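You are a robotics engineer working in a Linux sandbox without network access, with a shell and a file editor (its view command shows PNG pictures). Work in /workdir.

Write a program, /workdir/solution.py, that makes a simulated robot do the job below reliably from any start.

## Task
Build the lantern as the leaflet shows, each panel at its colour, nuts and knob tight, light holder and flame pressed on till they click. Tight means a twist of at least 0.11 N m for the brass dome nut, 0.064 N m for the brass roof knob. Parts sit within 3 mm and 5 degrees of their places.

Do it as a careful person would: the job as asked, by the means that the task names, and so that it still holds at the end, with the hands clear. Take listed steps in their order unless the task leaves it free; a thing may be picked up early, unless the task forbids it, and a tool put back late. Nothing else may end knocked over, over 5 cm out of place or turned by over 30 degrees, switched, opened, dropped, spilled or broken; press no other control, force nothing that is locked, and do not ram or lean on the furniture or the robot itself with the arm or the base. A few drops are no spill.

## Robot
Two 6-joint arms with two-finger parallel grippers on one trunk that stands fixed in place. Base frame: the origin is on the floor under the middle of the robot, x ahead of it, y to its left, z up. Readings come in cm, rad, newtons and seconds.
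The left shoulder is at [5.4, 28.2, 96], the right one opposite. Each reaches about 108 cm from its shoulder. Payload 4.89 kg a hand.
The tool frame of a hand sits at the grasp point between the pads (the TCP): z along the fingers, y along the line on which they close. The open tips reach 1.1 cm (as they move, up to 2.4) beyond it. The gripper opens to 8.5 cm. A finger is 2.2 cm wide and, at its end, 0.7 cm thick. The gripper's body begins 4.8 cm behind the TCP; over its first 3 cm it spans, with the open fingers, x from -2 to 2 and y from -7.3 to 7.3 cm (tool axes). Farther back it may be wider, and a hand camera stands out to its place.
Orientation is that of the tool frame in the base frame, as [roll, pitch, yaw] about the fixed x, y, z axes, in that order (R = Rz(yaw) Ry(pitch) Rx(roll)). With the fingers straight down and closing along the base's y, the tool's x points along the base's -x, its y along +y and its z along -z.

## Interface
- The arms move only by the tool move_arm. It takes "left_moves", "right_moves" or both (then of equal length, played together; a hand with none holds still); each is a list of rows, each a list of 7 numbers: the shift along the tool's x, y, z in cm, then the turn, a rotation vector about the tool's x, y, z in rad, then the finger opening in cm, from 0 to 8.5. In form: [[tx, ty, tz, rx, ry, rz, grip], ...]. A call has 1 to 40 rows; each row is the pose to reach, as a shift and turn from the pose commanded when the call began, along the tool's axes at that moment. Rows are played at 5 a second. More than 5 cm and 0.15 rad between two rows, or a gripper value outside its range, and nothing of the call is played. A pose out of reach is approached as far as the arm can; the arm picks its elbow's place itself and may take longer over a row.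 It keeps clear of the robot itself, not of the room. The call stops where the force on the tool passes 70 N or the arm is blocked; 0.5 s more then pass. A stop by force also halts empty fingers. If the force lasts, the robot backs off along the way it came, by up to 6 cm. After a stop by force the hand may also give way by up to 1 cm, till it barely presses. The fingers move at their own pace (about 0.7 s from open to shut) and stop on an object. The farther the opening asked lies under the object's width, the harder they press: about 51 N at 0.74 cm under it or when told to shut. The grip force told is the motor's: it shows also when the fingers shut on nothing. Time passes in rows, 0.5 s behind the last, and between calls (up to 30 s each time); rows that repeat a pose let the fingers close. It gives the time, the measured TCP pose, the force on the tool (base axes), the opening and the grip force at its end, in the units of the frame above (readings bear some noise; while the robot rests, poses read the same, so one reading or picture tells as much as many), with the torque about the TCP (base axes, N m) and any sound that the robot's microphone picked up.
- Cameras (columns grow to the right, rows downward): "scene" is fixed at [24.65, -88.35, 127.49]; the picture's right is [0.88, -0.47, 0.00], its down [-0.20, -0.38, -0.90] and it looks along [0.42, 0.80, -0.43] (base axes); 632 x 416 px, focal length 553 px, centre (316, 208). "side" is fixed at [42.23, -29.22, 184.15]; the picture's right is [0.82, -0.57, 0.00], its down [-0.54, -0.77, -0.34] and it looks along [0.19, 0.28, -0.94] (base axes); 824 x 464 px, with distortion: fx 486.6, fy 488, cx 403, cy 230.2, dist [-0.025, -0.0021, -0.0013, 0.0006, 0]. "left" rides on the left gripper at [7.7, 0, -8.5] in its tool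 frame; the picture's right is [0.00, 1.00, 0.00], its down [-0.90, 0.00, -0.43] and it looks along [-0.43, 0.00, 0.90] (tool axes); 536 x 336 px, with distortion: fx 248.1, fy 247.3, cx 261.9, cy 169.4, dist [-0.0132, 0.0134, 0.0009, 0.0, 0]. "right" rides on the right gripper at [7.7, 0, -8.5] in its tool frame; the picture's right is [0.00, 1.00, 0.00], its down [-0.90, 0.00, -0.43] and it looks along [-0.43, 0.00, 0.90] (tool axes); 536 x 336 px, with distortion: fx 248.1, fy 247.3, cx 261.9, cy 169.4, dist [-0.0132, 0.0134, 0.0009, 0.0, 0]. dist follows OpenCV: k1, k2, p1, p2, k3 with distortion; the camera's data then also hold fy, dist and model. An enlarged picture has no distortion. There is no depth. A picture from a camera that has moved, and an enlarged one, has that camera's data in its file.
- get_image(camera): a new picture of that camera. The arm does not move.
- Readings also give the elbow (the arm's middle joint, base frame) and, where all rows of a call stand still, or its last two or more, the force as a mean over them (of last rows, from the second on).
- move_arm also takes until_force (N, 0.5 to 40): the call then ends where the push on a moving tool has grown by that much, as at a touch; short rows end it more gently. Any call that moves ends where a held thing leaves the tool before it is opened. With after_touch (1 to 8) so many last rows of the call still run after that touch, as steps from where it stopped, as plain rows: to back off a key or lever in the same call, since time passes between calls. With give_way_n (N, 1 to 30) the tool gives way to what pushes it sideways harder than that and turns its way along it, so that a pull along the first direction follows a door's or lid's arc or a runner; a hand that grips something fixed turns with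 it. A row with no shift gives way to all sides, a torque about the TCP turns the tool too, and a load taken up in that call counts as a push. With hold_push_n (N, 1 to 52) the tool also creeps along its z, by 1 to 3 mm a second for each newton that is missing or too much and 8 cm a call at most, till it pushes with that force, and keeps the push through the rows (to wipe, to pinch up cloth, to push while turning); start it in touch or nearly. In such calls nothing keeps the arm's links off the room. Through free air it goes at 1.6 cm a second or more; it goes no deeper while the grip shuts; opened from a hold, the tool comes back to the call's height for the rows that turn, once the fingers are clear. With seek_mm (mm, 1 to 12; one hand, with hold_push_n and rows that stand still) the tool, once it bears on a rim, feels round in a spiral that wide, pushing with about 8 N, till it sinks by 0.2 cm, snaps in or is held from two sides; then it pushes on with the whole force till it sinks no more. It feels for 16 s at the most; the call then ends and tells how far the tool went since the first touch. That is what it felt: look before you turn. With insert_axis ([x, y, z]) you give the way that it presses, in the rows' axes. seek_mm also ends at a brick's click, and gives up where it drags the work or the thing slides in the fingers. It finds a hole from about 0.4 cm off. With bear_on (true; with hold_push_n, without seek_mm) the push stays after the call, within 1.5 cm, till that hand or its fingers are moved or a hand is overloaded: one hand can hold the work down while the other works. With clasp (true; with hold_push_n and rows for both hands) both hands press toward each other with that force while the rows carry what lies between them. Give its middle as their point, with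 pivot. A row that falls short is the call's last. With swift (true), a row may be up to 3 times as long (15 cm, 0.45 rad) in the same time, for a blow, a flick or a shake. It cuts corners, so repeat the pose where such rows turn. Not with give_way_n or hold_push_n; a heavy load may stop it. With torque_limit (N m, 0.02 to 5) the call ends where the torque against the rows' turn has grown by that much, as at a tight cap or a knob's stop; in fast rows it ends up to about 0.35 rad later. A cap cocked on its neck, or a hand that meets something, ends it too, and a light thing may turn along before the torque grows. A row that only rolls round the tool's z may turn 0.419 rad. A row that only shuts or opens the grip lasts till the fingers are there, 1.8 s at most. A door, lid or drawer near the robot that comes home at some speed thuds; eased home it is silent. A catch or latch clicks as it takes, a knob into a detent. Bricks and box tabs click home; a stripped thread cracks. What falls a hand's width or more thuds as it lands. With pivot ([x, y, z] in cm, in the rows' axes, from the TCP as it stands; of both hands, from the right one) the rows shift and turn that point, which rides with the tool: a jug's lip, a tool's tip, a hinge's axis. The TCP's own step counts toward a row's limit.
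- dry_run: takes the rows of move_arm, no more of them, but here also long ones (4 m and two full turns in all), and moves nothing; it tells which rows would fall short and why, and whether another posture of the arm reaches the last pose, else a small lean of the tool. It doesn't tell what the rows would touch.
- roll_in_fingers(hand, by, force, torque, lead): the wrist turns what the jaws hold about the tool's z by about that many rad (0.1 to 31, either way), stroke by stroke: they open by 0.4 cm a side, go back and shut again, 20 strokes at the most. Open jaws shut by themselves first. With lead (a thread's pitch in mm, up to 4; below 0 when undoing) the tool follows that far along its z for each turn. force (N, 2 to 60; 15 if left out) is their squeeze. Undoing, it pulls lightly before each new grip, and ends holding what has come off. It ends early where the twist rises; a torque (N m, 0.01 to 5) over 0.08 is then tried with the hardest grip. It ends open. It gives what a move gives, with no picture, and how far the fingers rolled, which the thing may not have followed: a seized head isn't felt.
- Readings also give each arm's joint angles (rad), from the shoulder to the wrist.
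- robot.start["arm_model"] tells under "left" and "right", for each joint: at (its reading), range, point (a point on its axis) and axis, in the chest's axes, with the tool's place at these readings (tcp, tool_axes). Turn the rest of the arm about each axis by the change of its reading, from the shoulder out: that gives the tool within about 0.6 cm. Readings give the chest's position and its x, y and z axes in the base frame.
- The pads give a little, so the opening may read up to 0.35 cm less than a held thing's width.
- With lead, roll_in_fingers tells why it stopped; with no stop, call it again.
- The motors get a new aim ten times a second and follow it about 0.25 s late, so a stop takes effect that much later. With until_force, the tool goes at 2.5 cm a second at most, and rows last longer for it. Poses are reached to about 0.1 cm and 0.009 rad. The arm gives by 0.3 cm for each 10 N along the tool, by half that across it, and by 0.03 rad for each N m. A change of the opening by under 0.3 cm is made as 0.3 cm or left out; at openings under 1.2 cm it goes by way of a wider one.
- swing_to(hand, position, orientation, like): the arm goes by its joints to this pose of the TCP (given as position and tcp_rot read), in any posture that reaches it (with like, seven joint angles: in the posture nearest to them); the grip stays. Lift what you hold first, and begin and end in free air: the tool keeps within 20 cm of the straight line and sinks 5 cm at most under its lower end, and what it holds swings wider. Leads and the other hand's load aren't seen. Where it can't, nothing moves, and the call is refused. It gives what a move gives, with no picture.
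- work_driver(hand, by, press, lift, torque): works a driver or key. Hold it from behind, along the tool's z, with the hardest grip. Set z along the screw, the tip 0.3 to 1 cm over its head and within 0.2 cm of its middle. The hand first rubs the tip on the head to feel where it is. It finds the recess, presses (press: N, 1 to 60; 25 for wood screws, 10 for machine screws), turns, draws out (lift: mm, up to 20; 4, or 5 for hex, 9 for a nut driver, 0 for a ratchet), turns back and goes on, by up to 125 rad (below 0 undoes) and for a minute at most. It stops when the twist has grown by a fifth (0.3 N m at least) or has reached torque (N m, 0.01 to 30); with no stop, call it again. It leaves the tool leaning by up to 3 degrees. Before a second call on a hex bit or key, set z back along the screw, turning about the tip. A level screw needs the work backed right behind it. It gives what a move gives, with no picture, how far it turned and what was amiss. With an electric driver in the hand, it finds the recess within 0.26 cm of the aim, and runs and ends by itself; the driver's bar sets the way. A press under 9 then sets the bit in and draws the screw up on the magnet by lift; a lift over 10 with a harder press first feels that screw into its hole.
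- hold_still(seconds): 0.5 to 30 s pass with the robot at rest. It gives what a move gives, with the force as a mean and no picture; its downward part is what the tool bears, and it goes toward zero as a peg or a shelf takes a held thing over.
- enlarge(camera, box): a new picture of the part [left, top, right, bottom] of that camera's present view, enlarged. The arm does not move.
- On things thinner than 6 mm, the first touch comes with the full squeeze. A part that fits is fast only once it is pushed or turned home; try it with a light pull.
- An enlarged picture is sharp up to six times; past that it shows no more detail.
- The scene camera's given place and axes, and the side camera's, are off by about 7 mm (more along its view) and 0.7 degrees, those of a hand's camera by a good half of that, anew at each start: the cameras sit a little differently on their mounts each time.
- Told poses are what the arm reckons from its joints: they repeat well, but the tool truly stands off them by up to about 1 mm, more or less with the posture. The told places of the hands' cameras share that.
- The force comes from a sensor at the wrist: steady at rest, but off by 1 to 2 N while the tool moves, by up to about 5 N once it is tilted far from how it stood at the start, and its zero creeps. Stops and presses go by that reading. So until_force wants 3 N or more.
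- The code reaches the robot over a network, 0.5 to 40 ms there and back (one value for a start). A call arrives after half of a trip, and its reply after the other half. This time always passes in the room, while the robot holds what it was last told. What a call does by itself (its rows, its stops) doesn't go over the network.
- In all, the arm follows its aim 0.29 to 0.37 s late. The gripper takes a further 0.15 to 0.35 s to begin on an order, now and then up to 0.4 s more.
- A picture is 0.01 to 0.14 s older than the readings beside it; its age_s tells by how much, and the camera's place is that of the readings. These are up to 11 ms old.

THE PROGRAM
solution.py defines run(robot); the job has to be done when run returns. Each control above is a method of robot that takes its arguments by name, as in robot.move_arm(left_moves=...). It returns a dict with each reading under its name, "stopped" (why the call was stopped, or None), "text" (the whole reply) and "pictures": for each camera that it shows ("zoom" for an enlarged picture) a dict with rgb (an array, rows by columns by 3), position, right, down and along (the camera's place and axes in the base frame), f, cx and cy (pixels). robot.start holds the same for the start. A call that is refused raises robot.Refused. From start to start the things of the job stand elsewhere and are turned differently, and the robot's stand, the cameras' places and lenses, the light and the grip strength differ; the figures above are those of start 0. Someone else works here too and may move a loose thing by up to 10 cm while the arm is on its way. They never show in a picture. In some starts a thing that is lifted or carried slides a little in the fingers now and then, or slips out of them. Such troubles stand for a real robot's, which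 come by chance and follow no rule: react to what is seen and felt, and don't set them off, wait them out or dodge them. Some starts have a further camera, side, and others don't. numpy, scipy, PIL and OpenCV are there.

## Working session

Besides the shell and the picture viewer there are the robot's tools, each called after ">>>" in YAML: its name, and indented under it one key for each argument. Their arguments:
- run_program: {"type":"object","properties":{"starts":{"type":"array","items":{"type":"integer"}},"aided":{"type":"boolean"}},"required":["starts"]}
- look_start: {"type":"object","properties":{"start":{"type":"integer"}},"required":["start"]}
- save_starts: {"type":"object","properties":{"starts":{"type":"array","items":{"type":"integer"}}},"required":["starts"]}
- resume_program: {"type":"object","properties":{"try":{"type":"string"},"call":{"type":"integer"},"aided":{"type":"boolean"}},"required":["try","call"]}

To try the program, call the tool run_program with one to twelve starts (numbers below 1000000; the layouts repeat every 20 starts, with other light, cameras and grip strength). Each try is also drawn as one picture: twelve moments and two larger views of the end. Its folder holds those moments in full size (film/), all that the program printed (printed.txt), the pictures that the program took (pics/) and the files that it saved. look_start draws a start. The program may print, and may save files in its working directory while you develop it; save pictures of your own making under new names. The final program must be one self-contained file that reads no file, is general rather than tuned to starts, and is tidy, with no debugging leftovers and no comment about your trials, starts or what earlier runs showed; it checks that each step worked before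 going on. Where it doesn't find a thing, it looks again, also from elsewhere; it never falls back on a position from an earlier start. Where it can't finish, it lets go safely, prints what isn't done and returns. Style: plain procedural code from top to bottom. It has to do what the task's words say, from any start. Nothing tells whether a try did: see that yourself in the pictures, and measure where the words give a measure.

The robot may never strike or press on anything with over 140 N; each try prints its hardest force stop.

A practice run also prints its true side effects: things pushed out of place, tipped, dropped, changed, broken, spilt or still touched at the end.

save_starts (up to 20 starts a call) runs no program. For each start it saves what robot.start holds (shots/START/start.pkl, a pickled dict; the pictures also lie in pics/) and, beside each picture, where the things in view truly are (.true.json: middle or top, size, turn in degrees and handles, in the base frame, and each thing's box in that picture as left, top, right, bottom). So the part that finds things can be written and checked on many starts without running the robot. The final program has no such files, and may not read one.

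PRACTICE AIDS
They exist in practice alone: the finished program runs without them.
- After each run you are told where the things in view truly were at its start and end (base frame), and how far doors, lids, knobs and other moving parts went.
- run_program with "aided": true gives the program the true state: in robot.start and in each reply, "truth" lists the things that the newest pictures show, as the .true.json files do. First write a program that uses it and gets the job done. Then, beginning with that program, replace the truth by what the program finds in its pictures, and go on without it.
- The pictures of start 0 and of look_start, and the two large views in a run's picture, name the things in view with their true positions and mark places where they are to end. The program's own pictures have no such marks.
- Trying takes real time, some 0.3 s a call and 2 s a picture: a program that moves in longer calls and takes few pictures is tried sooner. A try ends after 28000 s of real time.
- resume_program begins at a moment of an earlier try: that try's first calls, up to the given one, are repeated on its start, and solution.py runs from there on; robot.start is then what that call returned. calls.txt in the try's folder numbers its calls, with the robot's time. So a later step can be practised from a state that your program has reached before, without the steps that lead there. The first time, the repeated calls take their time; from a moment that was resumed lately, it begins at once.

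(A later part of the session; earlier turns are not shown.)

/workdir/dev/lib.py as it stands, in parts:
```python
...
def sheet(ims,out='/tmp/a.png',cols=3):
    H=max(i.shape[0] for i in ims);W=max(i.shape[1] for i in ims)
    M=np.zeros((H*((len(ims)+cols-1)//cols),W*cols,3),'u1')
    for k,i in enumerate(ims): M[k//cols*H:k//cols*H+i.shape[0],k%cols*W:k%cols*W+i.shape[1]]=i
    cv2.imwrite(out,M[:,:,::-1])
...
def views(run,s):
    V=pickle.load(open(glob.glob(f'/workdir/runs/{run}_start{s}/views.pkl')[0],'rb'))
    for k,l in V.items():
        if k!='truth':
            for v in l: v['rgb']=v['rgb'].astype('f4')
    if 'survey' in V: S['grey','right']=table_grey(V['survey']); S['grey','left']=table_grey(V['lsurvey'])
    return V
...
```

```bash
cd /workdir && cat tab.txt dev/wrap.py dev/m1.py dev/lib.py dev/ed.py resume.py show.py
```

```text
== start 0 ['scene', 'right', 'left', 'side'] [56.04, 26.47, 101.82] [51.4, -22.52, 108.41] [-0.01, -0.0, 96.01] {'scene': ((416, 632), 553.4), 'right': ((336, 536), 248.1), 'left': ((336, 536), 248.1), 'side': ((464, 824), 486.6)} [ 24.65 -88.35 127.49]
    battery tea light [69.5, -37.5, 76.1] [3.8, 3.8, 3.1] -92.0 0 [74.6, 77.7]
    blue wave panel [82.5, 31.1, 80.5] [8.6, 0.3, 11.9] -84.0 1 [74.6, 86.5]
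    brass dome nut [61.2, -21.6, 74.9] [1.8, 1.7, 1.8] -169.0 90 [73.6, 76.1]
    brass dome nut [62.7, -38.3, 75.5] [1.8, 1.7, 1.8] -92.0 0 [74.6, 76.4]
    brass dome nut [62.9, -33.3, 75.5] [1.8, 1.7, 1.8] -92.0 0 [74.6, 76.4]
    brass dome nut [67.7, -43.1, 75.5] [1.8, 1.7, 1.8] -150.0 0 [74.6, 76.4]
    green leaf panel [62.2, 29.1, 80.5] [8.6, 0.3, 11.9] -84.0 1 [74.6, 86.5]
    grooved corner post [64.6, 19.3, 80.6] [2.2, 2.2, 12.0] -84.0 0 [74.6, 86.6]
    grooved corner post [65.2, 12.3, 80.6] [2.2, 2.2, 12.0] 6.0 0 [74.6, 86.6]
    grooved corner post [73.5, 20.1, 80.6] [2.2, 2.2, 12.0] 96.0 0 [74.6, 86.6]
    grooved corner post [74.2, 13.2, 80.6] [2.2, 2.2, 12.0] -84.0 0 [74.6, 86.6]
    lantern base [74.2, -12.2, 81.9] [14.0, 14.0, 15.7] -93.0 0 [74.0, 89.7]
    lantern roof [81.0, -48.3, 77.0] [7.4, 7.4, 4.9] -92.0 0 [74.6, 79.5]
    lantern top frame [81.4, -33.8, 76.1] [14.0, 14.0, 1.0] -92.0 0 [75.6, 76.6]
    pink heart panel [69.0, 29.7, 80.5] [8.6, 0.3, 11.9] -84.0 1 [74.6, 86.5]
    yellow sun panel [75.8, 30.4, 80.5] [8.6, 0.3, 11.9] -84.0 1 [74.6, 86.5]
== start 1 ['scene', 'right', 'left', 'side'] [62.3, 13.34, 103.2] [57.82, -37.76, 101.12] [0.01, -0.0, 96.0] {'scene': ((416, 632), 564.0), 'right': ((336, 536), 248.1), 'left': ((336, 536), 248.1), 'side': ((464, 824), 609.7)} [ 13.3   47.33 118.46]
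    battery tea light [77.7, -42.8, 76.1] [3.8, 3.8, 3.1] -37.0 0 [74.6, 77.7]
    blue wave panel [94.6, 21.5, 80.5] [8.6, 0.3, 11.9] -90.0 1 [74.6, 86.5]
    brass dome nut [70.7, -42.1, 75.5] [1.8, 1.7, 1.8] 9.0 0 [74.6, 76.4]
    brass dome nut [72.0, -46.0, 75.5] [1.8, 1.7, 1.8] -95.0 0 [74.6, 76.4]
    brass dome nut [72.8, -36.1, 75.5] [1.8, 1.7, 1.8] -95.0 0 [74.6, 76.4]
    brass dome nut [73.2, -31.1, 75.5] [1.8, 1.7, 1.8] -95.0 0 [74.6, 76.4]
    green leaf panel [74.2, 21.5, 80.5] [8.6, 0.3, 11.9] -90.0 1 [74.6, 86.5]
    grooved corner post [75.6, 4.5, 80.6] [2.2, 2.2, 12.0] 0.0 0 [74.6, 86.6]
    grooved corner post [75.6, 11.5, 80.6] [2.2, 2.2, 12.0] -90.0 0 [74.6, 86.6]
    grooved corner post [84.6, 4.5, 80.6] [2.2, 2.2, 12.0] -90.0 0 [74.6, 86.6]
    grooved corner post [84.6, 11.5, 80.6] [2.2, 2.2, 12.0] 90.0 0 [74.6, 86.6]
    lantern base [86.2, -17.1, 81.9] [14.0, 14.0, 15.7] -100.0 0 [74.0, 89.7]
    lantern roof [90.0, -52.0, 77.0] [7.4, 7.4, 4.9] -95.0 0 [74.6, 79.5]
    lantern top frame [91.2, -37.6, 76.1] [14.0, 14.0, 1.0] -95.0 0 [75.6, 76.6]
    pink heart panel [81.0, 21.5, 80.5] [8.6, 0.3, 11.9] -90.0 1 [74.6, 86.5]
    yellow sun panel [87.8, 21.5, 80.5] [8.6, 0.3, 11.9] -90.0 1 [74.6, 86.5]
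== start 2 ['scene', 'right', 'left', 'side'] [64.05, 25.15, 100.62] [54.95, -36.74, 104.71] [-0.0, 0.01, 95.99] {'scene': ((416, 632), 517.7), 'right': ((336, 536), 248.1), 'left': ((336, 536), 248.1), 'side': ((464, 824), 428.2)} [ 44.56 -98.09 121.1 ]
    battery tea light [69.2, -41.2, 76.1] [3.8, 3.8, 3.1] -86.0 0 [74.6, 77.7]
    blue wave panel [84.4, 23.3, 80.5] [8.6, 0.3, 11.9] -96.0 1 [74.6, 86.5]
    brass dome nut [59.8, -39.3, 75.5] [1.8, 1.7, 1.8] 94.0 0 [74.6, 76.4]
    brass dome nut [61.8, -32.7, 75.5] [1.8, 1.7, 1.8] -86.0 0 [74.6, 76.4]
    brass dome nut [64.4, -40.9, 75.5] [1.8, 1.7, 1.8] -114.0 0 [74.6, 76.4]
    brass dome nut [67.5, -45.9, 75.5] [1.8, 1.7, 1.8] 99.0 0 [74.6, 76.4]
    green leaf panel [64.1, 25.3, 80.5] [8.6, 0.3, 11.9] -96.0 1 [74.6, 86.5]
    grooved corner post [63.8, 8.2, 80.6] [2.2, 2.2, 12.0] -6.0 0 [74.6, 86.6]
    grooved corner post [64.5, 15.2, 80.6] [2.2, 2.2, 12.0] -96.0 0 [74.6, 86.6]
    grooved corner post [72.8, 7.3, 80.6] [2.2, 2.2, 12.0] -96.0 0 [74.6, 86.6]
    grooved corner post [73.4, 14.3, 80.6] [2.2, 2.2, 12.0] 84.0 0 [74.6, 86.6]
    lantern base [76.2, -16.1, 81.9] [14.0, 14.0, 15.7] -88.0 0 [74.0, 89.7]
    lantern roof [84.1, -50.9, 77.0] [7.4, 7.4, 4.9] -111.0 0 [74.6, 79.5]
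    lantern top frame [80.7, -36.3, 76.1] [14.0, 14.0, 1.0] -86.0 0 [75.6, 76.6]
    pink heart panel [70.9, 24.6, 80.5] [8.6, 0.3, 11.9] -96.0 1 [74.6, 86.5]
    yellow sun panel [77.6, 23.9, 80.5] [8.6, 0.3, 11.9] -96.0 1 [74.6, 86.5]
== start 3 ['scene', 'right', 'left', 'side'] [61.94, 8.87, 100.73] [53.3, -38.61, 98.58] [-0.0, -0.01, 96.0] {'scene': ((416, 632), 494.8), 'right': ((336, 536), 248.1), 'left': ((336, 536), 248.1), 'side': ((464, 824), 580.3)} [ 31.85 -98.59 115.53]
    battery tea light [64.6, -47.0, 76.1] [3.8, 3.8, 3.1] -88.0 0 [74.6, 77.7]
    blue wave panel [80.5, 17.1, 80.5] [8.6, 0.3, 11.9] -94.0 1 [74.6, 86.5]
    brass dome nut [57.8, -43.2, 75.5] [1.8, 1.7, 1.8] -88.0 0 [74.6, 76.4]
    brass dome nut [58.0, -48.2, 75.5] [1.8, 1.7, 1.8] -88.0 0 [74.6, 76.4]
    brass dome nut [58.2, -53.2, 75.5] [1.8, 1.7, 1.8] -88.0 0 [74.6, 76.4]
    brass dome nut [58.9, -39.2, 75.5] [1.8, 1.7, 1.8] 133.0 0 [74.6, 76.4]
    green leaf panel [60.1, 18.7, 80.5] [8.6, 0.3, 11.9] -94.0 1 [74.6, 86.5]
    grooved corner post [60.2, 1.6, 80.6] [2.2, 2.2, 12.0] -4.0 0 [74.6, 86.6]
    grooved corner post [60.7, 8.6, 80.6] [2.2, 2.2, 12.0] -94.0 0 [74.6, 86.6]
    grooved corner post [69.2, 0.9, 80.6] [2.2, 2.2, 12.0] -94.0 0 [74.6, 86.6]
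    grooved corner post [69.7, 7.9, 80.6] [2.2, 2.2, 12.0] 86.0 0 [74.6, 86.6]
    lantern base [70.8, -22.2, 81.9] [14.0, 14.0, 15.7] -75.0 0 [74.0, 89.7]
    lantern roof [76.8, -57.0, 77.0] [7.4, 7.4, 4.9] -88.0 0 [74.6, 79.5]
    lantern top frame [76.3, -42.5, 76.1] [14.0, 14.0, 1.0] -88.0 0 [75.6, 76.6]
    pink heart panel [66.9, 18.2, 80.5] [8.6, 0.3, 11.9] -94.0 1 [74.6, 86.5]
    yellow sun panel [73.7, 17.6, 80.5] [8.6, 0.3, 11.9] -94.0 1 [74.6, 86.5]
== start 4 ['scene', 'right', 'left', 'side'] [54.68, 12.47, 108.15] [53.67, -37.04, 103.99] [0.01, -0.01, 96.0] {'scene': ((416, 632), 536.3), 'right': ((336, 536), 248.1), 'left': ((336, 536), 248.1), 'side': ((464, 824), 527.8)} [  2.73 -84.91 120.78]
    battery tea light [64.8, -40.8, 76.1] [3.8, 3.8, 3.1] -86.0 0 [74.6, 77.7]
    blue wave panel [80.3, 24.0, 80.5] [8.6, 0.3, 11.9] -89.0 1 [74.6, 86.5]
    brass dome nut [57.9, -44.4, 75.5] [1.8, 1.7, 1.8] -173.0 0 [74.6, 76.4]
    brass dome nut [58.2, -39.8, 75.5] [1.8, 1.7, 1.8] 27.0 0 [74.6, 76.4]
    brass dome nut [59.0, -30.0, 75.5] [1.8, 1.7, 1.8] 20.0 0 [74.6, 76.4]
    brass dome nut [61.4, -49.4, 75.5] [1.8, 1.7, 1.8] -40.0 0 [74.6, 76.4]
    green leaf panel [59.9, 23.5, 80.5] [8.6, 0.3, 11.9] -89.0 1 [74.6, 86.5]
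    grooved corner post [61.5, 13.6, 80.6] [2.2, 2.2, 12.0] -89.0 0 [74.6, 86.6]
    grooved corner post [61.6, 6.6, 80.6] [2.2, 2.2, 12.0] 1.0 0 [74.6, 86.6]
    grooved corner post [70.5, 13.8, 80.6] [2.2, 2.2, 12.0] 91.0 0 [74.6, 86.6]
    grooved corner post [70.6, 6.8, 80.6] [2.2, 2.2, 12.0] -89.0 0 [74.6, 86.6]
    lantern base [71.9, -16.5, 81.9] [14.0, 14.0, 15.7] -93.0 0 [74.0, 89.7]
    lantern roof [77.3, -50.4, 77.0] [7.4, 7.4, 4.9] -86.0 0 [74.6, 79.5]
    lantern top frame [76.3, -35.9, 76.1] [14.0, 14.0, 1.0] -86.0 0 [75.6, 76.6]
    pink heart panel [66.7, 23.7, 80.5] [8.6, 0.3, 11.9] -89.0 1 [74.6, 86.5]
    yellow sun panel [73.5, 23.8, 80.5] [8.6, 0.3, 11.9] -89.0 1 [74.6, 86.5]
== start 5 ['scene', 'right', 'left', 'side'] [67.0, 16.68, 102.92] [53.25, -31.27, 107.55] [-0.01, 0.0, 96.0] {'scene': ((416, 632), 543.5), 'right': ((336, 536), 248.1), 'left': ((336, 536), 248.1), 'side': ((464, 824), 512.6)} [ 10.8   48.3  116.23]
    battery tea light [71.3, -44.9, 76.1] [3.8, 3.8, 3.1] -91.0 0 [74.6, 77.7]
    blue wave panel [82.2, 17.9, 80.5] [8.6, 0.3, 11.9] -89.0 1 [74.6, 86.5]
    brass dome nut [61.8, -52.0, 75.5] [1.8, 1.7, 1.8] 13.0 0 [74.6, 76.4]
    brass dome nut [63.6, -37.0, 75.5] [1.8, 1.7, 1.8] -173.0 0 [74.6, 76.4]
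    brass dome nut [64.6, -40.8, 75.5] [1.8, 1.7, 1.8] -91.0 0 [74.6, 76.4]
    brass dome nut [66.5, -49.9, 75.5] [1.8, 1.7, 1.8] 58.0 0 [74.6, 76.4]
    green leaf panel [61.8, 17.5, 80.5] [8.6, 0.3, 11.9] -89.0 1 [74.6, 86.5]
    grooved corner post [63.4, 7.5, 80.6] [2.2, 2.2, 12.0] -89.0 0 [74.6, 86.6]
    grooved corner post [63.5, 0.5, 80.6] [2.2, 2.2, 12.0] 1.0 0 [74.6, 86.6]
    grooved corner post [72.4, 7.7, 80.6] [2.2, 2.2, 12.0] 91.0 0 [74.6, 86.6]
    grooved corner post [72.5, 0.7, 80.6] [2.2, 2.2, 12.0] -89.0 0 [74.6, 86.6]
    lantern base [75.3, -20.9, 81.9] [14.0, 14.0, 15.7] -86.0 0 [74.0, 89.7]
    lantern roof [87.5, -53.8, 77.0] [7.4, 7.4, 4.9] 87.0 0 [74.6, 79.5]
    lantern top frame [83.1, -41.1, 76.1] [14.0, 14.0, 1.0] -91.0 0 [75.6, 76.6]
    pink heart panel [68.6, 17.6, 80.5] [8.6, 0.3, 11.9] -89.0 1 [74.6, 86.5]
    yellow sun panel [75.4, 17.8, 80.5] [8.6, 0.3, 11.9] -89.0 1 [74.6, 86.5]
== start 6 ['scene', 'right', 'left', 'side'] [63.77, 24.05, 98.68] [59.02, -30.94, 99.63] [0.0, 0.01, 95.99] {'scene': ((416, 632), 515.2), 'right': ((336, 536), 248.1), 'left': ((336, 536), 248.1), 'side': ((464, 824), 475.8)} [ 25.53 -80.04 124.51]
    battery tea light [74.8, -37.5, 76.1] [3.8, 3.8, 3.1] -90.0 0 [74.6, 77.7]
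    blue wave panel [87.9, 28.5, 80.5] [8.6, 0.3, 11.9] -90.0 1 [74.6, 86.5]
    brass dome nut [65.9, -32.8, 75.5] [1.8, 1.7, 1.8] -134.0 0 [74.6, 76.4]
    brass dome nut [68.1, -43.5, 75.5] [1.8, 1.7, 1.8] -90.0 0 [74.6, 76.4]
    brass dome nut [68.1, -38.5, 75.5] [1.8, 1.7, 1.8] -90.0 0 [74.6, 76.4]
    brass dome nut [68.1, -28.5, 75.5] [1.8, 1.7, 1.8] -90.0 0 [74.6, 76.4]
    green leaf panel [67.5, 28.7, 80.5] [8.6, 0.3, 11.9] -90.0 1 [74.6, 86.5]
    grooved corner post [68.8, 11.7, 80.6] [2.2, 2.2, 12.0] 0.0 0 [74.6, 86.6]
    grooved corner post [68.8, 18.7, 80.6] [2.2, 2.2, 12.0] -90.0 0 [74.6, 86.6]
    grooved corner post [77.8, 11.6, 80.6] [2.2, 2.2, 12.0] -90.0 0 [74.6, 86.6]
    grooved corner post [77.8, 18.6, 80.6] [2.2, 2.2, 12.0] 90.0 0 [74.6, 86.6]
    lantern base [81.0, -12.5, 81.9] [14.0, 14.0, 15.7] -90.0 0 [74.0, 89.7]
    lantern roof [88.8, -45.1, 77.0] [7.4, 7.4, 4.9] -13.0 0 [74.6, 79.5]
    lantern top frame [89.5, -30.1, 76.0] [14.0, 14.0, 1.0] 86.0 3 [75.1, 76.9]
    pink heart panel [74.3, 28.6, 80.5] [8.6, 0.3, 11.9] -90.0 1 [74.6, 86.5]
    yellow sun panel [81.1, 28.6, 80.5] [8.6, 0.3, 11.9] -90.0 1 [74.6, 86.5]
== start 7 ['scene', 'right', 'left', 'side'] [54.12, 14.25, 106.82] [51.64, -30.23, 100.31] [0.0, -0.01, 96.0] {'scene': ((416, 632), 571.5), 'right': ((336, 536), 248.1), 'left': ((336, 536), 248.1), 'side': ((464, 824), 609.7)} [ 25.16  63.54 117.32]
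    battery tea light [74.0, -44.1, 76.1] [3.8, 3.8, 3.1] 117.0 0 [74.6, 77.7]
    blue wave panel [90.7, 24.3, 80.5] [8.6, 0.3, 11.9] -92.0 1 [74.6, 86.5]
    brass dome nut [65.9, -46.1, 75.5] [1.8, 1.7, 1.8] 141.0 0 [74.6, 76.4]
    brass dome nut [68.3, -39.8, 75.5] [1.8, 1.7, 1.8] -96.0 0 [74.6, 76.4]
    brass dome nut [68.8, -34.9, 75.5] [1.8, 1.7, 1.8] -96.0 0 [74.6, 76.4]
    brass dome nut [71.1, -30.0, 75.5] [1.8, 1.7, 1.8] -149.0 0 [74.6, 76.4]
    green leaf panel [70.3, 24.8, 80.5] [8.6, 0.3, 11.9] -92.0 1 [74.6, 86.5]
    grooved corner post [71.2, 7.8, 80.6] [2.2, 2.2, 12.0] -2.0 0 [74.6, 86.6]
    grooved corner post [71.4, 14.8, 80.6] [2.2, 2.2, 12.0] -92.0 0 [74.6, 86.6]
    grooved corner post [80.2, 7.5, 80.6] [2.2, 2.2, 12.0] -92.0 0 [74.6, 86.6]
    grooved corner post [80.4, 14.5, 80.6] [2.2, 2.2, 12.0] 88.0 0 [74.6, 86.6]
    lantern base [79.8, -15.6, 81.9] [14.0, 14.0, 15.7] -86.0 0 [74.0, 89.7]
    lantern roof [85.7, -51.2, 77.0] [7.4, 7.4, 4.9] -96.0 0 [74.6, 79.5]
    lantern top frame [87.2, -36.8, 76.1] [14.0, 14.0, 1.0] -96.0 0 [75.6, 76.6]
    pink heart panel [77.1, 24.6, 80.5] [8.6, 0.3, 11.9] -92.0 1 [74.6, 86.5]
    yellow sun panel [83.9, 24.5, 80.5] [8.6, 0.3, 11.9] -92.0 1 [74.6, 86.5]
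< truncated lines 158-311 >
...'side'] [61.68, 16.4, 102.97] [60.07, -44.21, 107.79] [0.0, 0.01, 96.01] {'scene': ((416, 632), 490.8), 'right': ((336, 536), 248.1), 'left': ((336, 536), 248.1), 'side': ((464, 824), 509.8)} [  51.54 -107.08  120.98]
    battery tea light [74.1, -47.9, 76.1] [3.8, 3.8, 3.1] 179.0 0 [74.6, 77.7]
    blue wave panel [89.6, 19.6, 80.5] [8.6, 0.3, 11.9] -88.0 1 [74.6, 86.5]
    brass dome nut [66.1, -35.2, 75.5] [1.8, 1.7, 1.8] 163.0 0 [74.6, 76.4]
    brass dome nut [66.3, -42.4, 75.5] [1.8, 1.7, 1.8] 180.0 0 [74.6, 76.4]
    brass dome nut [66.6, -47.3, 75.5] [1.8, 1.7, 1.8] 127.0 0 [74.6, 76.4]
    brass dome nut [70.3, -52.8, 75.5] [1.8, 1.7, 1.8] 68.0 0 [74.6, 76.4]
    green leaf panel [69.3, 18.7, 80.5] [8.6, 0.3, 11.9] -88.0 1 [74.6, 86.5]
    grooved corner post [71.0, 8.8, 80.6] [2.2, 2.2, 12.0] -88.0 0 [74.6, 86.6]
    grooved corner post [71.3, 1.8, 80.6] [2.2, 2.2, 12.0] 2.0 0 [74.6, 86.6]
    grooved corner post [80.0, 9.2, 80.6] [2.2, 2.2, 12.0] 92.0 0 [74.6, 86.6]
    grooved corner post [80.3, 2.2, 80.6] [2.2, 2.2, 12.0] -88.0 0 [74.6, 86.6]
    lantern base [79.9, -21.5, 81.9] [14.0, 14.0, 15.7] -93.0 0 [74.0, 89.7]
    lantern roof [82.4, -57.5, 77.0] [7.4, 7.4, 4.9] -28.0 0 [74.6, 79.5]
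    lantern top frame [86.4, -43.1, 76.1] [14.0, 14.0, 1.0] -91.0 0 [75.6, 76.6]
    pink heart panel [76.1, 19.0, 80.5] [8.6, 0.3, 11.9] -88.0 1 [74.6, 86.5]
    yellow sun panel [82.9, 19.3, 80.5] [8.6, 0.3, 11.9] -88.0 1 [74.6, 86.5]
== start 18 ['scene', 'right', 'left', 'side'] [53.98, 15.03, 105.14] [70.82, -38.41, 104.44] [0.01, -0.01, 96.02] {'scene': ((416, 632), 557.3), 'right': ((336, 536), 248.1), 'left': ((336, 536), 248.1), 'side': ((464, 824), 520.3)} [  33.48 -106.07  121.12]
    battery tea light [69.3, -49.0, 76.1] [3.8, 3.8, 3.1] 114.0 0 [74.6, 77.7]
    blue wave panel [82.0, 19.8, 80.5] [8.6, 0.3, 11.9] -90.0 1 [74.6, 86.5]
    brass dome nut [60.5, -44.3, 75.5] [1.8, 1.7, 1.8] 18.0 0 [74.6, 76.4]
    brass dome nut [61.0, -50.1, 75.5] [1.8, 1.7, 1.8] -141.0 0 [74.6, 76.4]
    brass dome nut [62.6, -36.9, 75.5] [1.8, 1.7, 1.8] 24.0 0 [74.6, 76.4]
    brass dome nut [63.1, -53.5, 75.5] [1.8, 1.7, 1.8] -90.0 0 [74.6, 76.4]
    green leaf panel [61.6, 19.9, 80.5] [8.6, 0.3, 11.9] -90.0 1 [74.6, 86.5]
    grooved corner post [62.9, 2.9, 80.6] [2.2, 2.2, 12.0] 0.0 0 [74.6, 86.6]
    grooved corner post [62.9, 9.9, 80.6] [2.2, 2.2, 12.0] -90.0 0 [74.6, 86.6]
    grooved corner post [71.9, 2.9, 80.6] [2.2, 2.2, 12.0] -90.0 0 [74.6, 86.6]
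    grooved corner post [71.9, 9.9, 80.6] [2.2, 2.2, 12.0] 90.0 0 [74.6, 86.6]
    lantern base [75.6, -20.5, 81.9] [14.0, 14.0, 15.7] -89.0 0 [74.0, 89.7]
    lantern roof [81.6, -58.0, 77.0] [7.4, 7.4, 4.9] -90.0 0 [74.6, 79.5]
    lantern top frame [81.6, -43.5, 76.1] [14.0, 14.0, 1.0] -90.0 0 [75.6, 76.6]
    pink heart panel [68.4, 19.9, 80.5] [8.6, 0.3, 11.9] -90.0 1 [74.6, 86.5]
    yellow sun panel [75.2, 19.9, 80.5] [8.6, 0.3, 11.9] -90.0 1 [74.6, 86.5]
== start 19 ['scene', 'right', 'left', 'side'] [64.5, 25.23, 104.11] [61.63, -25.23, 106.71] [0.01, -0.03, 95.99] {'scene': ((416, 632), 528.1), 'right': ((336, 536), 248.1), 'left': ((336, 536), 248.1), 'side': ((464, 824), 580.7)} [ 22.34 -83.73 131.04]
    battery tea light [78.6, -36.1, 76.1] [3.8, 3.8, 3.1] 1.0 0 [74.6, 77.7]
    blue wave panel [92.8, 30.5, 80.5] [8.6, 0.3, 11.9] -87.0 1 [74.6, 86.5]
    brass dome nut [68.1, -24.6, 74.9] [1.8, 1.7, 1.8] 110.0 0 [74.0, 75.8]
    brass dome nut [71.7, -39.9, 75.5] [1.8, 1.7, 1.8] -112.0 0 [74.6, 76.4]
    brass dome nut [73.2, -31.9, 75.5] [1.8, 1.7, 1.8] 73.0 0 [74.6, 76.4]
    brass dome nut [75.2, -46.0, 75.5] [1.8, 1.7, 1.8] -173.0 0 [74.6, 76.4]
    green leaf panel [72.4, 29.5, 80.5] [8.6, 0.3, 11.9] -87.0 1 [74.6, 86.5]
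    grooved corner post [74.3, 19.6, 80.6] [2.2, 2.2, 12.0] -87.0 0 [74.6, 86.6]
    grooved corner post [74.6, 12.6, 80.6] [2.2, 2.2, 12.0] 3.0 0 [74.6, 86.6]
    grooved corner post [83.2, 20.0, 80.6] [2.2, 2.2, 12.0] 93.0 0 [74.6, 86.6]
    grooved corner post [83.6, 13.0, 80.6] [2.2, 2.2, 12.0] -87.0 0 [74.6, 86.6]
    lantern base [86.4, -13.0, 81.9] [14.0, 14.0, 15.7] -93.0 0 [74.0, 89.7]
    lantern roof [91.6, -48.0, 77.0] [7.4, 7.4, 4.9] -90.0 0 [74.6, 79.5]
    lantern top frame [91.6, -33.5, 76.1] [14.0, 14.0, 1.0] -90.0 0 [75.6, 76.6]
    pink heart panel [79.2, 29.8, 80.5] [8.6, 0.3, 11.9] -87.0 1 [74.6, 86.5]
    yellow sun panel [86.0, 30.2, 80.5] [8.6, 0.3, 11.9] -87.0 1 [74.6, 86.5]


# ==== dev instrumentation
import pickle, traceback, time, re, base64, zlib
import sys
LAST=[]; LOG=[]; CALLS=[0]; KEEP=[]
np.set_printoptions(suppress=True,linewidth=220,precision=2)
def L(*a): LOG.append('%4d %6.1f '%(CALLS[0],S.get('now',{}).get('time',0))+' '.join(str(x) for x in a))
class Spy:
    def __init__(s,r): s.r=r; s.start=r.start; s.Refused=r.Refused; s.truth={}
    def __getattr__(s,n):
        f=getattr(s.r,n)
        def g(**k):
            CALLS[0]+=1; rep=f(**k)
            if 'truth' in rep: s.last=rep['truth']
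            if n not in('enlarge',):
                opt={a:b for a,b in k.items() if not a.endswith('_moves')}
                h='left' if 'left_moves' in k or k.get('hand')=='left' else 'right'
                if 'time' in rep: S['now']=rep
                extra=[l for l in rep['text'].split('\n') if not re.match(r'(left|right)(_| joints allow)|time|chest|camera|picture',l) and l.strip()]
                if opt or extra or rep.get('stopped'):
                    L('  ',n[:4],h[0],opt,np.array(rep.get(h+'_position',0)),'F',np.array(rep.get(h+'_force',0)).round(1),'w',rep.get(h+'_gripper_width'),'|',re.sub(r' \(\w+ hand\): the force on the tool changed.*?tool got',' TOUCH',' '.join(extra))[:400])
            return rep
        return g
def _overlay(view,model,T):
    im=np.ascontiguousarray(view['rgb'].clip(0,255).astype('u1'))
    hands=[apply(inv(T),c) for c in view.get('fingers',[])]
    for name,pieces,covers in model:
        P,N=outline(view,pieces,covers+hands,T,7)
        for u in to_pixels(view,apply(T,P)): cv2.circle(im,(int(round(u[0]*16)),int(round(u[1]*16))),12,(0,255,255),-1,cv2.LINE_AA,4)
    return im
_fit=fit; NF=[0]
def fit(model,place,spread,views,*a,**k):
    x,share=_fit(model,place,spread,views,*a,**k); NF[0]+=1
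    kind=next((n for n,m in MODELS.items() if m[0][1] is model[0][1]),'x')
    LAST[:]=['#%d %s n%d sh %.2f'%(NF[0],kind,len(views),share)]
    if sys._getframe(1).f_code.co_name not in('measure',): L('  fit',LAST[0],np.round(x,2).tolist())
    cv2.imwrite('f%03d_%s.jpg'%(NF[0],kind),np.hstack([_overlay(v,model,place(x,v))[:330] for v in views[-3:]])[:,:,::-1])
    return x,share
def _pose(T): return '%s yaw %.1f tilt %.1f'%(T[:3,3],np.degrees(bearing(T[:3,0])),np.degrees(np.arccos(np.clip(T[2,2],-1,1))))
def _near(kind,T):
    l=[t for t in getattr(S['robot'],'last',[]) if isinstance(t,dict) and {'light':'tea light'}.get(kind,kind) in t['name']] if 'last' in S['robot'].__dict__ else []
    if not l: return ''
    m=middle(kind,T); t=min(l,key=lambda t:norm(vec(*t['centre'])-m))
    return 'TRUE %s z%s y%s t%s'%(t['centre'][:2],t['foot_top_z'][0],t['yaw'],t.get('tilt',''))
_measure=measure
def measure(kind,*a,**k):
    share,T=_measure(kind,*a,**k); L('  meas',LAST[0],_pose(T),_near(kind,T)); return share,T
_detect=detect
def detect(view,kind,*a,**k):
    r=_detect(view,kind,*a,**k); L('  detect',kind,' '.join('%.2f(%.0f,%.0f)%s'%(s,*middle(kind,T)[:2],'L'*int(T[2,2]<.5)) for s,T in r[:5])); return r
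def _traced(n):
    f=globals()[n]
    def g(*a,**k):
        L(n,*[x for x in a if isinstance(x,(str,int))])
        try: r=f(*a,**k)
        except Trouble as e: L('!!',n,e); raise
        if isinstance(r,np.ndarray) and r.shape==(4,4): L('  ->',n,_pose(r))
        return r
    globals()[n]=g
for _n in list(globals()):
    if _n.startswith('put_') or _n in('calibrate','take','stand','free_place','check_hold','sight','find_base','hand_over','draw_near'): _traced(_n)
_play=play; RES=[]
def play(hand,poses,**o):
    a=S['aim',hand]; r=_play(hand,poses,**o); n=tcp(hand)
    RES.append('%4d %s n%-2d move %s err mm %s rot mrad %s F %s w %.2f %.0fN %s'%(CALLS[0],hand[0],len(poses),poses[-1][:3,3]-a[:3,3],10*(n[:3,3]-poses[-1][:3,3]),(1000*rotvec(n[:3,:3]@poses[-1][:3,:3].T)).round(),force(hand).round(1),opening(hand),S['now'][hand+'_gripper_force'],o or ''))
    return r
def checkpoint(name):
    L('CHECKPOINT',name)
    pickle.dump({k:v for k,v in S.items() if k not in('robot','now')}|{'calls':CALLS[0]},open('ck_%s.pkl'%name,'wb'))
def restore(robot,blob):
    S.clear(); S.update(pickle.loads(zlib.decompress(base64.b64decode(blob)))); CALLS[0]=S.pop('calls'); S['robot']=robot; S['now']=robot.start
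def run(robot):
    t0=time.time()
    try: main(Spy(robot))
    except Exception as e:
        L(traceback.format_exc()); print('FAILED',traceback.format_exc()[-200:])
    print('calls',CALLS[0],'cpu %.0f'%time.process_time(),'real %.0f'%(time.time()-t0))
    open('res.txt','w').write('\n'.join(RES)+'\n')
    open('log.txt','w').write('\n'.join(LOG)+'\n')

def main(robot):
    prepare(robot); checkpoint('prep')
    persist(put_holder); checkpoint('holder')
    persist(put_light); checkpoint('light')
    persist(put_flame); checkpoint('flame')
import json,glob,os,pickle,sys
from scipy.optimize import least_squares
for _f in os.environ.get('PARTS','core motion vision parts detect').split():
    exec(open(f'/workdir/src/{_f}.py').read())
np.set_printoptions(suppress=True,linewidth=180,precision=3)
for c in ('left','right','scene','side'): S['fix',c]=np.eye(4); S['grey',c]=np.float32([4.9,-.04,.01])
exec(open('/workdir/dev/picmap.py').read())
def load(run,n,cam):
    f=picfile(run,n) if run>'006' else glob.glob(f'/workdir/runs/{run}*/pics/{n:03d}_*.png')[0]
    p=json.load(open(f[:-4]+'.json')); p['rgb']=cv2.imread(f)[:,:,::-1].copy()
    return as_view(cam,p)
def draw(view,model,T,up=1):
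    im=np.ascontiguousarray(cv2.resize(view['rgb'],None,fx=up,fy=up,interpolation=cv2.INTER_CUBIC).clip(0,255).astype('u1'))
    hands=[apply(inv(T),c) for c in view.get('fingers',[])]
    for name,pieces,covers in model:
        P,N=outline(view,pieces,covers+hands,T)
        for u in (to_pixels(view,apply(T,P))+.5)*up-.5:
            cv2.circle(im,(int(round(u[0]*16)),int(round(u[1]*16))),10,(0,255,255),-1,cv2.LINE_AA,4)
    return im
def sheet(ims,out='/tmp/a.png',cols=3):
    H=max(i.shape[0] for i in ims);W=max(i.shape[1] for i in ims)
    M=np.zeros((H*((len(ims)+cols-1)//cols),W*cols,3),'u1')
    for k,i in enumerate(ims): M[k//cols*H:k//cols*H+i.shape[0],k%cols*W:k%cols*W+i.shape[1]]=i
    cv2.imwrite(out,M[:,:,::-1])
def geofit(build,g0,views,place,gs,reaches=(.25,.15,.1,.06,.05)):
    """joint fit of geometry and pose: build(g)->model, place(g,view)->T"""
    g=np.array(g0,float); g0=g.copy()
    for reach in reaches:
        obs=[]
        for v in views:
            T=place(g,v)
            for k,(name,pieces,covers) in enumerate(build(g)):
                P,N=outline(v,pieces,covers,T)
                if len(P)<3: continue
                q=apply(T,P);uv=to_pixels(v,q);sc=v['f']/np.median(q[:,2])
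                o,s=edge_offsets(v,name,uv,N,max(3,reach*sc)); m=s>0.04
                obs.append((v,k,(uv+N*o[:,None])[m],sc))
        def res(g):
            M=build(g); out=[]
            for v,k,e,sc in obs:
                T=place(g,v); d=[]
                for p in M[k][1]:
                    uv=to_pixels(v,apply(T,p)); pg=uv[hull(uv)]; ed=np.roll(pg,-1,0)-pg
                    n=np.c_[ed[:,1],-ed[:,0]]/(np.linalg.norm(ed,axis=1)[:,None]+1e-9)
                    d.append((e@n.T-(pg*n).sum(1)).max(1))
                out.append(np.min(d,0)/sc/0.02)
            return np.concatenate(out+[(g-g0)/gs])
        r=least_squares(res,g,loss='cauchy',f_scale=max(.5,reach/.1),diff_step=None,max_nfev=15); g=r.x
    print('inl',np.mean(np.abs(r.fun)<1.25).round(2),'med',(np.median(np.abs(r.fun))*.2).round(3),'mm')
    return g
def views(run,s):
    V=pickle.load(open(glob.glob(f'/workdir/runs/{run}_start{s}/views.pkl')[0],'rb'))
    for k,l in V.items():
        if k!='truth':
            for v in l: v['rgb']=v['rgb'].astype('f4')
    if 'survey' in V: S['grey','right']=table_grey(V['survey']); S['grey','left']=table_grey(V['lsurvey'])
    return V
def true(V,n,k=None):
    l=[frame([*t['centre'][:2],t['foot_top_z'][0]],rz(np.radians(t['yaw']+90))) for t in V['truth'] if n in t['name']]
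    return l if k is None else l[k]
def ck(run,name='prep'):
    S.update(pickle.load(open(glob.glob(f'/workdir/runs/{run}*/ck_{name}.pkl')[0],'rb')))
def lv(run,n,cam='right',w=8.5):
    v=load(run,n,cam); v['tool']=v['told']@inv(S['mount',cam])
    v['fingers']=[apply(inv(eye(v))@v['tool'],p) for p in finger_shapes(w)]; return v
def crop(im,c,r,out=400):
    return cv2.warpAffine(im,np.array([[out/2/r,0,out/2-c[0]*out/2/r],[0,out/2/r,out/2-c[1]*out/2/r]]),(out,out),flags=cv2.INTER_CUBIC)
def sub(f,a,b,n=1):
    p='/workdir/'+(f if '/' in f else 'src/%s.py'%f); s=open(p).read()
    assert s.count(a)>=1,('missing',f,a[:70])
    assert n==0 or s.count(a)==n,('count',s.count(a),a[:70])
    open(p,'w').write(s.replace(a,b))
def redo(f,start,end,b):
    p='/workdir/'+(f if '/' in f else 'src/%s.py'%f); s=open(p).read()
    i=s.index(start); j=s.index(end,i+1) if end else len(s)
    open(p,'w').write(s[:i]+b+s[j:])
"""resume.py RUN_startK checkpoint 'python code' -> builds solution.py that restores the checkpoint; prints the call number"""
import sys,glob,zlib,base64,pickle,subprocess
d=glob.glob('/workdir/runs/'+sys.argv[1]+'*')[0]
raw=open(f'{d}/ck_{sys.argv[2]}.pkl','rb').read(); S=pickle.loads(raw)
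for h in('left','right'):
    v=S['lens',h]; S['lens',h]={k:(x[:,:,:1].astype('u1')*0 if k=='rgb' else x) for k,x in v.items()}
blob=base64.b64encode(zlib.compress(pickle.dumps(S))).decode()
open('/tmp/resume_main.py','w').write("\n\ndef main(robot):\n    restore(robot,'%s')\n"%blob+''.join('    '+l+'\n' for l in sys.argv[3].split('\n')))
subprocess.run(['/workdir/build.sh','/tmp/resume_main.py']); print('try',d.split('/')[-1],'call',S['calls'])
"""show.py run fit# ... : overlays of these fits -> /tmp/a.png"""
import sys,glob,cv2,numpy as np,os
exec(open('/workdir/dev/picmap.py').read())
d=glob.glob('/workdir/runs/'+sys.argv[1]+'*')[0]; T=[]
for a in sys.argv[2:]:
    if a[0]=='p': f=picfile(sys.argv[1],int(a[1:]))
    else: f=glob.glob(d+'/f%03d_*.jpg'%int(a))[0]
    im=cv2.imread(f)
    for k in range(max(1,im.shape[1]//530)):
        t=np.zeros((330,536,3),'u1'); c=im[:330,k*(im.shape[1]//max(1,im.shape[1]//530)):][:,:536]; t[:c.shape[0],:c.shape[1]]=c
        cv2.putText(t,os.path.basename(f)[:-4],(3,16),0,.55,(0,255,255),1); T.append(t)
C=min(3,len(T)); T+=[T[0]*0]*(-len(T)%C)
M=np.vstack([np.hstack(T[i:i+C]) for i in range(0,len(T),C)]); s=float(os.environ.get('Z',.8))
cv2.imwrite('/tmp/a.png',cv2.resize(M,None,fx=s,fy=s,interpolation=cv2.INTER_AREA))
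```

View /workdir/start0/pics/000_side.png

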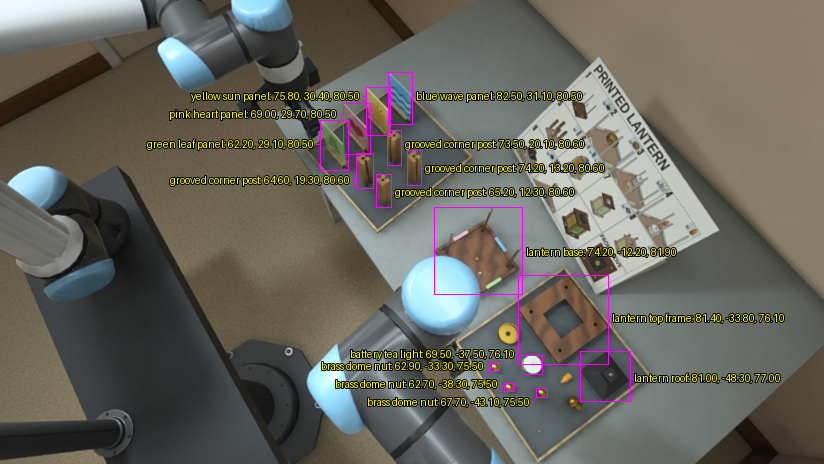

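```bash
cd /workdir && ls runs runs/010_start0 | head -80 && cat dev/picmap.py dev/kin.py && grep -v ' fit #' runs/010_start0/log.txt | cut -c1-220 | tail -70
```

```text
runs:
002_start0
003_start0
004_start0
005_start0
006_start0
006_start1
006_start11
006_start13
006_start17
006_start6
007_start0
008_start0
009_start0
010_start0

runs/010_start0:
calls.txt
ck_light.pkl
f001_light.jpg
f002_light.jpg
f003_light.jpg
f004_holder.jpg
f005_light.jpg
f006_light.jpg
f007_light.jpg
f008_light.jpg
f009_light.jpg
f010_light.jpg
f011_light.jpg
f012_flame.jpg
f013_flame.jpg
f014_flame.jpg
f015_flame.jpg
f016_flame.jpg
f017_light.jpg
f018_flame.jpg
f019_flame.jpg
f020_flame.jpg
f021_flame.jpg
f022_flame.jpg
f023_flame.jpg
f024_flame.jpg
f025_flame.jpg
f026_flame.jpg
f027_flame.jpg
f028_flame.jpg
f029_flame.jpg
f030_flame.jpg
f031_flame.jpg
f032_flame.jpg
f033_flame.jpg
f034_flame.jpg
f035_flame.jpg
f036_flame.jpg
f037_flame.jpg
f038_flame.jpg
f039_flame.jpg
f040_flame.jpg
f041_flame.jpg
f042_flame.jpg
f043_flame.jpg
f044_flame.jpg
f045_flame.jpg
f046_flame.jpg
f047_flame.jpg
f048_flame.jpg
f049_flame.jpg
f050_flame.jpg
f051_flame.jpg
f052_flame.jpg
f053_flame.jpg
f054_flame.jpg
f055_flame.jpg
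f056_flame.jpg
f057_flame.jpg
f058_flame.jpg
f059_flame.jpg
f060_flame.jpg
f061_flame.jpg
import glob
def picfile(run,n):
    d=glob.glob(f'/workdir/runs/{run}*')[0]
    c=[int(l.split()[0]) for l in open(d+'/calls.txt') if 'enlarge' in l]
    f=sorted(glob.glob(d+'/pics/*_zoom.png'),key=lambda x:int(x.split('/')[-1].split('_')[0]))
    return f[c.index(n)-len(c)]
import pickle, numpy as np
from scipy.spatial.transform import Rotation as Ro
d=pickle.load(open('/workdir/shots/0/start.pkl','rb'))
for h in ('left','right'):
    m=d['arm_model'][h]
    P=np.array(m['point']);A=np.array(m['axis']);at=np.array(m['at'])
    def fk(q):
        T=np.eye(4); pts=[]
        for i in range(7):
            pts.append(T[:3,:3]@P[i]+T[:3,3])
            if i==2: continue
            R=Ro.from_rotvec(A[i]/np.linalg.norm(A[i])*(q[i]-at[i])).as_matrix()
            S=np.eye(4);S[:3,:3]=R;S[:3,3]=P[i]-R@P[i];T=T@S
        E=np.eye(4);E[:3,:3]=np.array(m['tool_axes']).T;E[:3,3]=m['tcp']
        return T@E,pts
    for q in ([0,0,0,0,0,0,0],[0,0,0,np.pi/2,np.pi/2,np.pi/2,0]):
        T,pts=fk(q); print(h,q); print(np.round(T,3)); print(np.round(pts,2))
 176  274.6   detect flame 0.43(72,-33)
 178  276.9   detect flame 0.77(72,-33) 0.38(101,-15)L
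 182  283.6   meas #49 flame n2 sh 0.24 [ 71.9  -33.97  74.62] yaw 1.4 tilt 0.6 
 182  283.6   meas #50 flame n2 sh 0.48 [ 71.72 -34.59  75.54] yaw -111.3 tilt 91.1 
 184  285.8   detect flame 0.78(72,-33)L 0.35(102,-18)L
 188  292.6   meas #51 flame n2 sh 0.22 [ 71.89 -33.92  74.57] yaw -0.3 tilt 1.3 
 188  292.6   meas #52 flame n2 sh 0.48 [ 71.68 -34.58  75.58] yaw -106.0 tilt 90.8 
 190  295.6   detect flame 0.36(72,-33)L
 192  298.9   detect flame 0.72(72,-33)
 196  305.6   meas #53 flame n2 sh 0.22 [ 71.91 -33.91  74.49] yaw 1.8 tilt 1.3 
 196  305.6   meas #54 flame n2 sh 0.48 [ 71.71 -34.57  75.5 ] yaw -92.5 tilt 90.9 
 198  308.0   detect flame 0.46(72,-33)
 202  314.8   meas #55 flame n2 sh 0.31 [ 71.92 -34.01  74.62] yaw -0.5 tilt 0.4 
 202  314.8   meas #56 flame n2 sh 0.49 [ 71.68 -34.62  75.69] yaw -87.6 tilt 91.2 
 204  316.6   detect flame 0.78(72,-33)
 208  323.3   meas #57 flame n2 sh 0.19 [ 71.88 -33.95  74.62] yaw 1.4 tilt 0.2 
 208  323.3   meas #58 flame n2 sh 0.45 [ 71.7  -34.59  75.51] yaw -109.7 tilt 90.6 
 210  325.5   detect flame 0.77(72,-33)L 0.32(102,-18)L
 214  332.3   meas #59 flame n2 sh 0.28 [ 71.89 -33.99  74.62] yaw -0.9 tilt 0.5 
 214  332.3   meas #60 flame n2 sh 0.49 [ 71.67 -34.58  75.58] yaw -100.8 tilt 91.3 
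 216  335.3   detect flame 
 216  335.3 !! put_flame the flame is not to be found
 218  338.0 put_flame
 220  341.1   detect flame 0.72(72,-33)
 224  347.8   meas #61 flame n2 sh 0.19 [ 71.85 -33.93  74.61] yaw -1.0 tilt 0.7 
 224  347.8   meas #62 flame n2 sh 0.47 [ 71.65 -34.57  75.61] yaw -90.8 tilt 90.8 
 226  350.2   detect flame 0.46(72,-33)
 228  352.4   detect flame 0.78(72,-33)
 232  359.2   meas #63 flame n2 sh 0.20 [ 71.89 -33.98  74.59] yaw 0.0 tilt 0.3 
 232  359.2   meas #64 flame n2 sh 0.49 [ 71.69 -34.6   75.58] yaw -102.4 tilt 91.2 
 234  361.4   detect flame 0.68(72,-33)L
 238  368.1   meas #65 flame n2 sh 0.23 [ 71.89 -33.91  74.51] yaw -0.9 tilt 1.6 
 238  368.1   meas #66 flame n2 sh 0.45 [ 71.69 -34.57  75.5 ] yaw -115.5 tilt 90.6 
 240  371.1   detect flame 
 242  374.4   detect flame 0.73(72,-33)
 246  381.1   meas #67 flame n2 sh 0.26 [ 71.93 -33.95  74.53] yaw -0.8 tilt 0.4 
 246  381.1   meas #68 flame n2 sh 0.48 [ 71.67 -34.59  75.59] yaw -93.8 tilt 91.0 
 248  383.5   detect flame 0.44(72,-33)
 252  390.3   meas #69 flame n2 sh 0.25 [ 71.88 -33.97  74.68] yaw 0.3 tilt 0.3 
 252  390.3   meas #70 flame n2 sh 0.49 [ 71.7  -34.59  75.59] yaw -101.2 tilt 91.1 
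 254  392.1   detect flame 0.79(72,-33)
 258  398.8   meas #71 flame n2 sh 0.27 [ 71.88 -33.98  74.66] yaw -1.4 tilt 0.2 
 258  398.8   meas #72 flame n2 sh 0.47 [ 71.69 -34.58  75.58] yaw -96.6 tilt 91.3 
 260  401.0   detect flame 0.65(72,-33)L
 264  407.8   meas #73 flame n2 sh 0.22 [ 71.88 -33.9   74.54] yaw -1.1 tilt 1.5 
 264  407.8   meas #74 flame n2 sh 0.47 [ 71.66 -34.56  75.55] yaw -103.4 tilt 90.7 
 266  410.8   detect flame 
 266  410.8 !! put_flame the flame is not to be found
 266  410.8 Traceback (most recent call last):
  File "solution.py", line 1129, in run
    try: main(Spy(robot))
         ~~~~^^^^^^^^^^^^
  File "solution.py", line 1140, in main
    persist(put_flame); checkpoint('flame')
    ~~~~~~~^^^^^^^^^^^
  File "solution.py", line 1041, in persist
    return step(*arguments)
  File "solution.py", line 1110, in g
    try: r=f(*a,**k)
           ~^^^^^^^^
  File "solution.py", line 1021, in put_flame
    fetch('flame')
    ~~~~~^^^^^^^^^
  File "solution.py", line 945, in fetch
    T, views = locate('right', kind)
               ~~~~~~^^^^^^^^^^^^^^^
  File "solution.py", line 778, in locate
    raise Trouble('the %s is not to be found' % kind)
<run_path>.Trouble: the flame is not to be found
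```

```bash
cd /workdir && cat > /tmp/v.py <<'E'
exec(open('/workdir/dev/lib.py').read())
V=views('006',0)
print({k:len(v) for k,v in V.items()})
ims=[V['lsurvey'][0]['rgb'],V['panel'][0]['rgb'],V['panel'][-1]['rgb'],V['lcalib'][0]['rgb'],V['rod'][0]['rgb'],V['rod'][1]['rgb']]
sheet([i.astype('u1') for i in ims])
E
python3 /tmp/v.py
```

```text
{'truth': 16, 'survey': 4, 'calib': 6, 'rod': 4, 'roof': 2, 'frame': 2, 'light': 2, 'nut': 2, 'lsurvey': 2, 'lcalib': 5, 'panel': 2}
```

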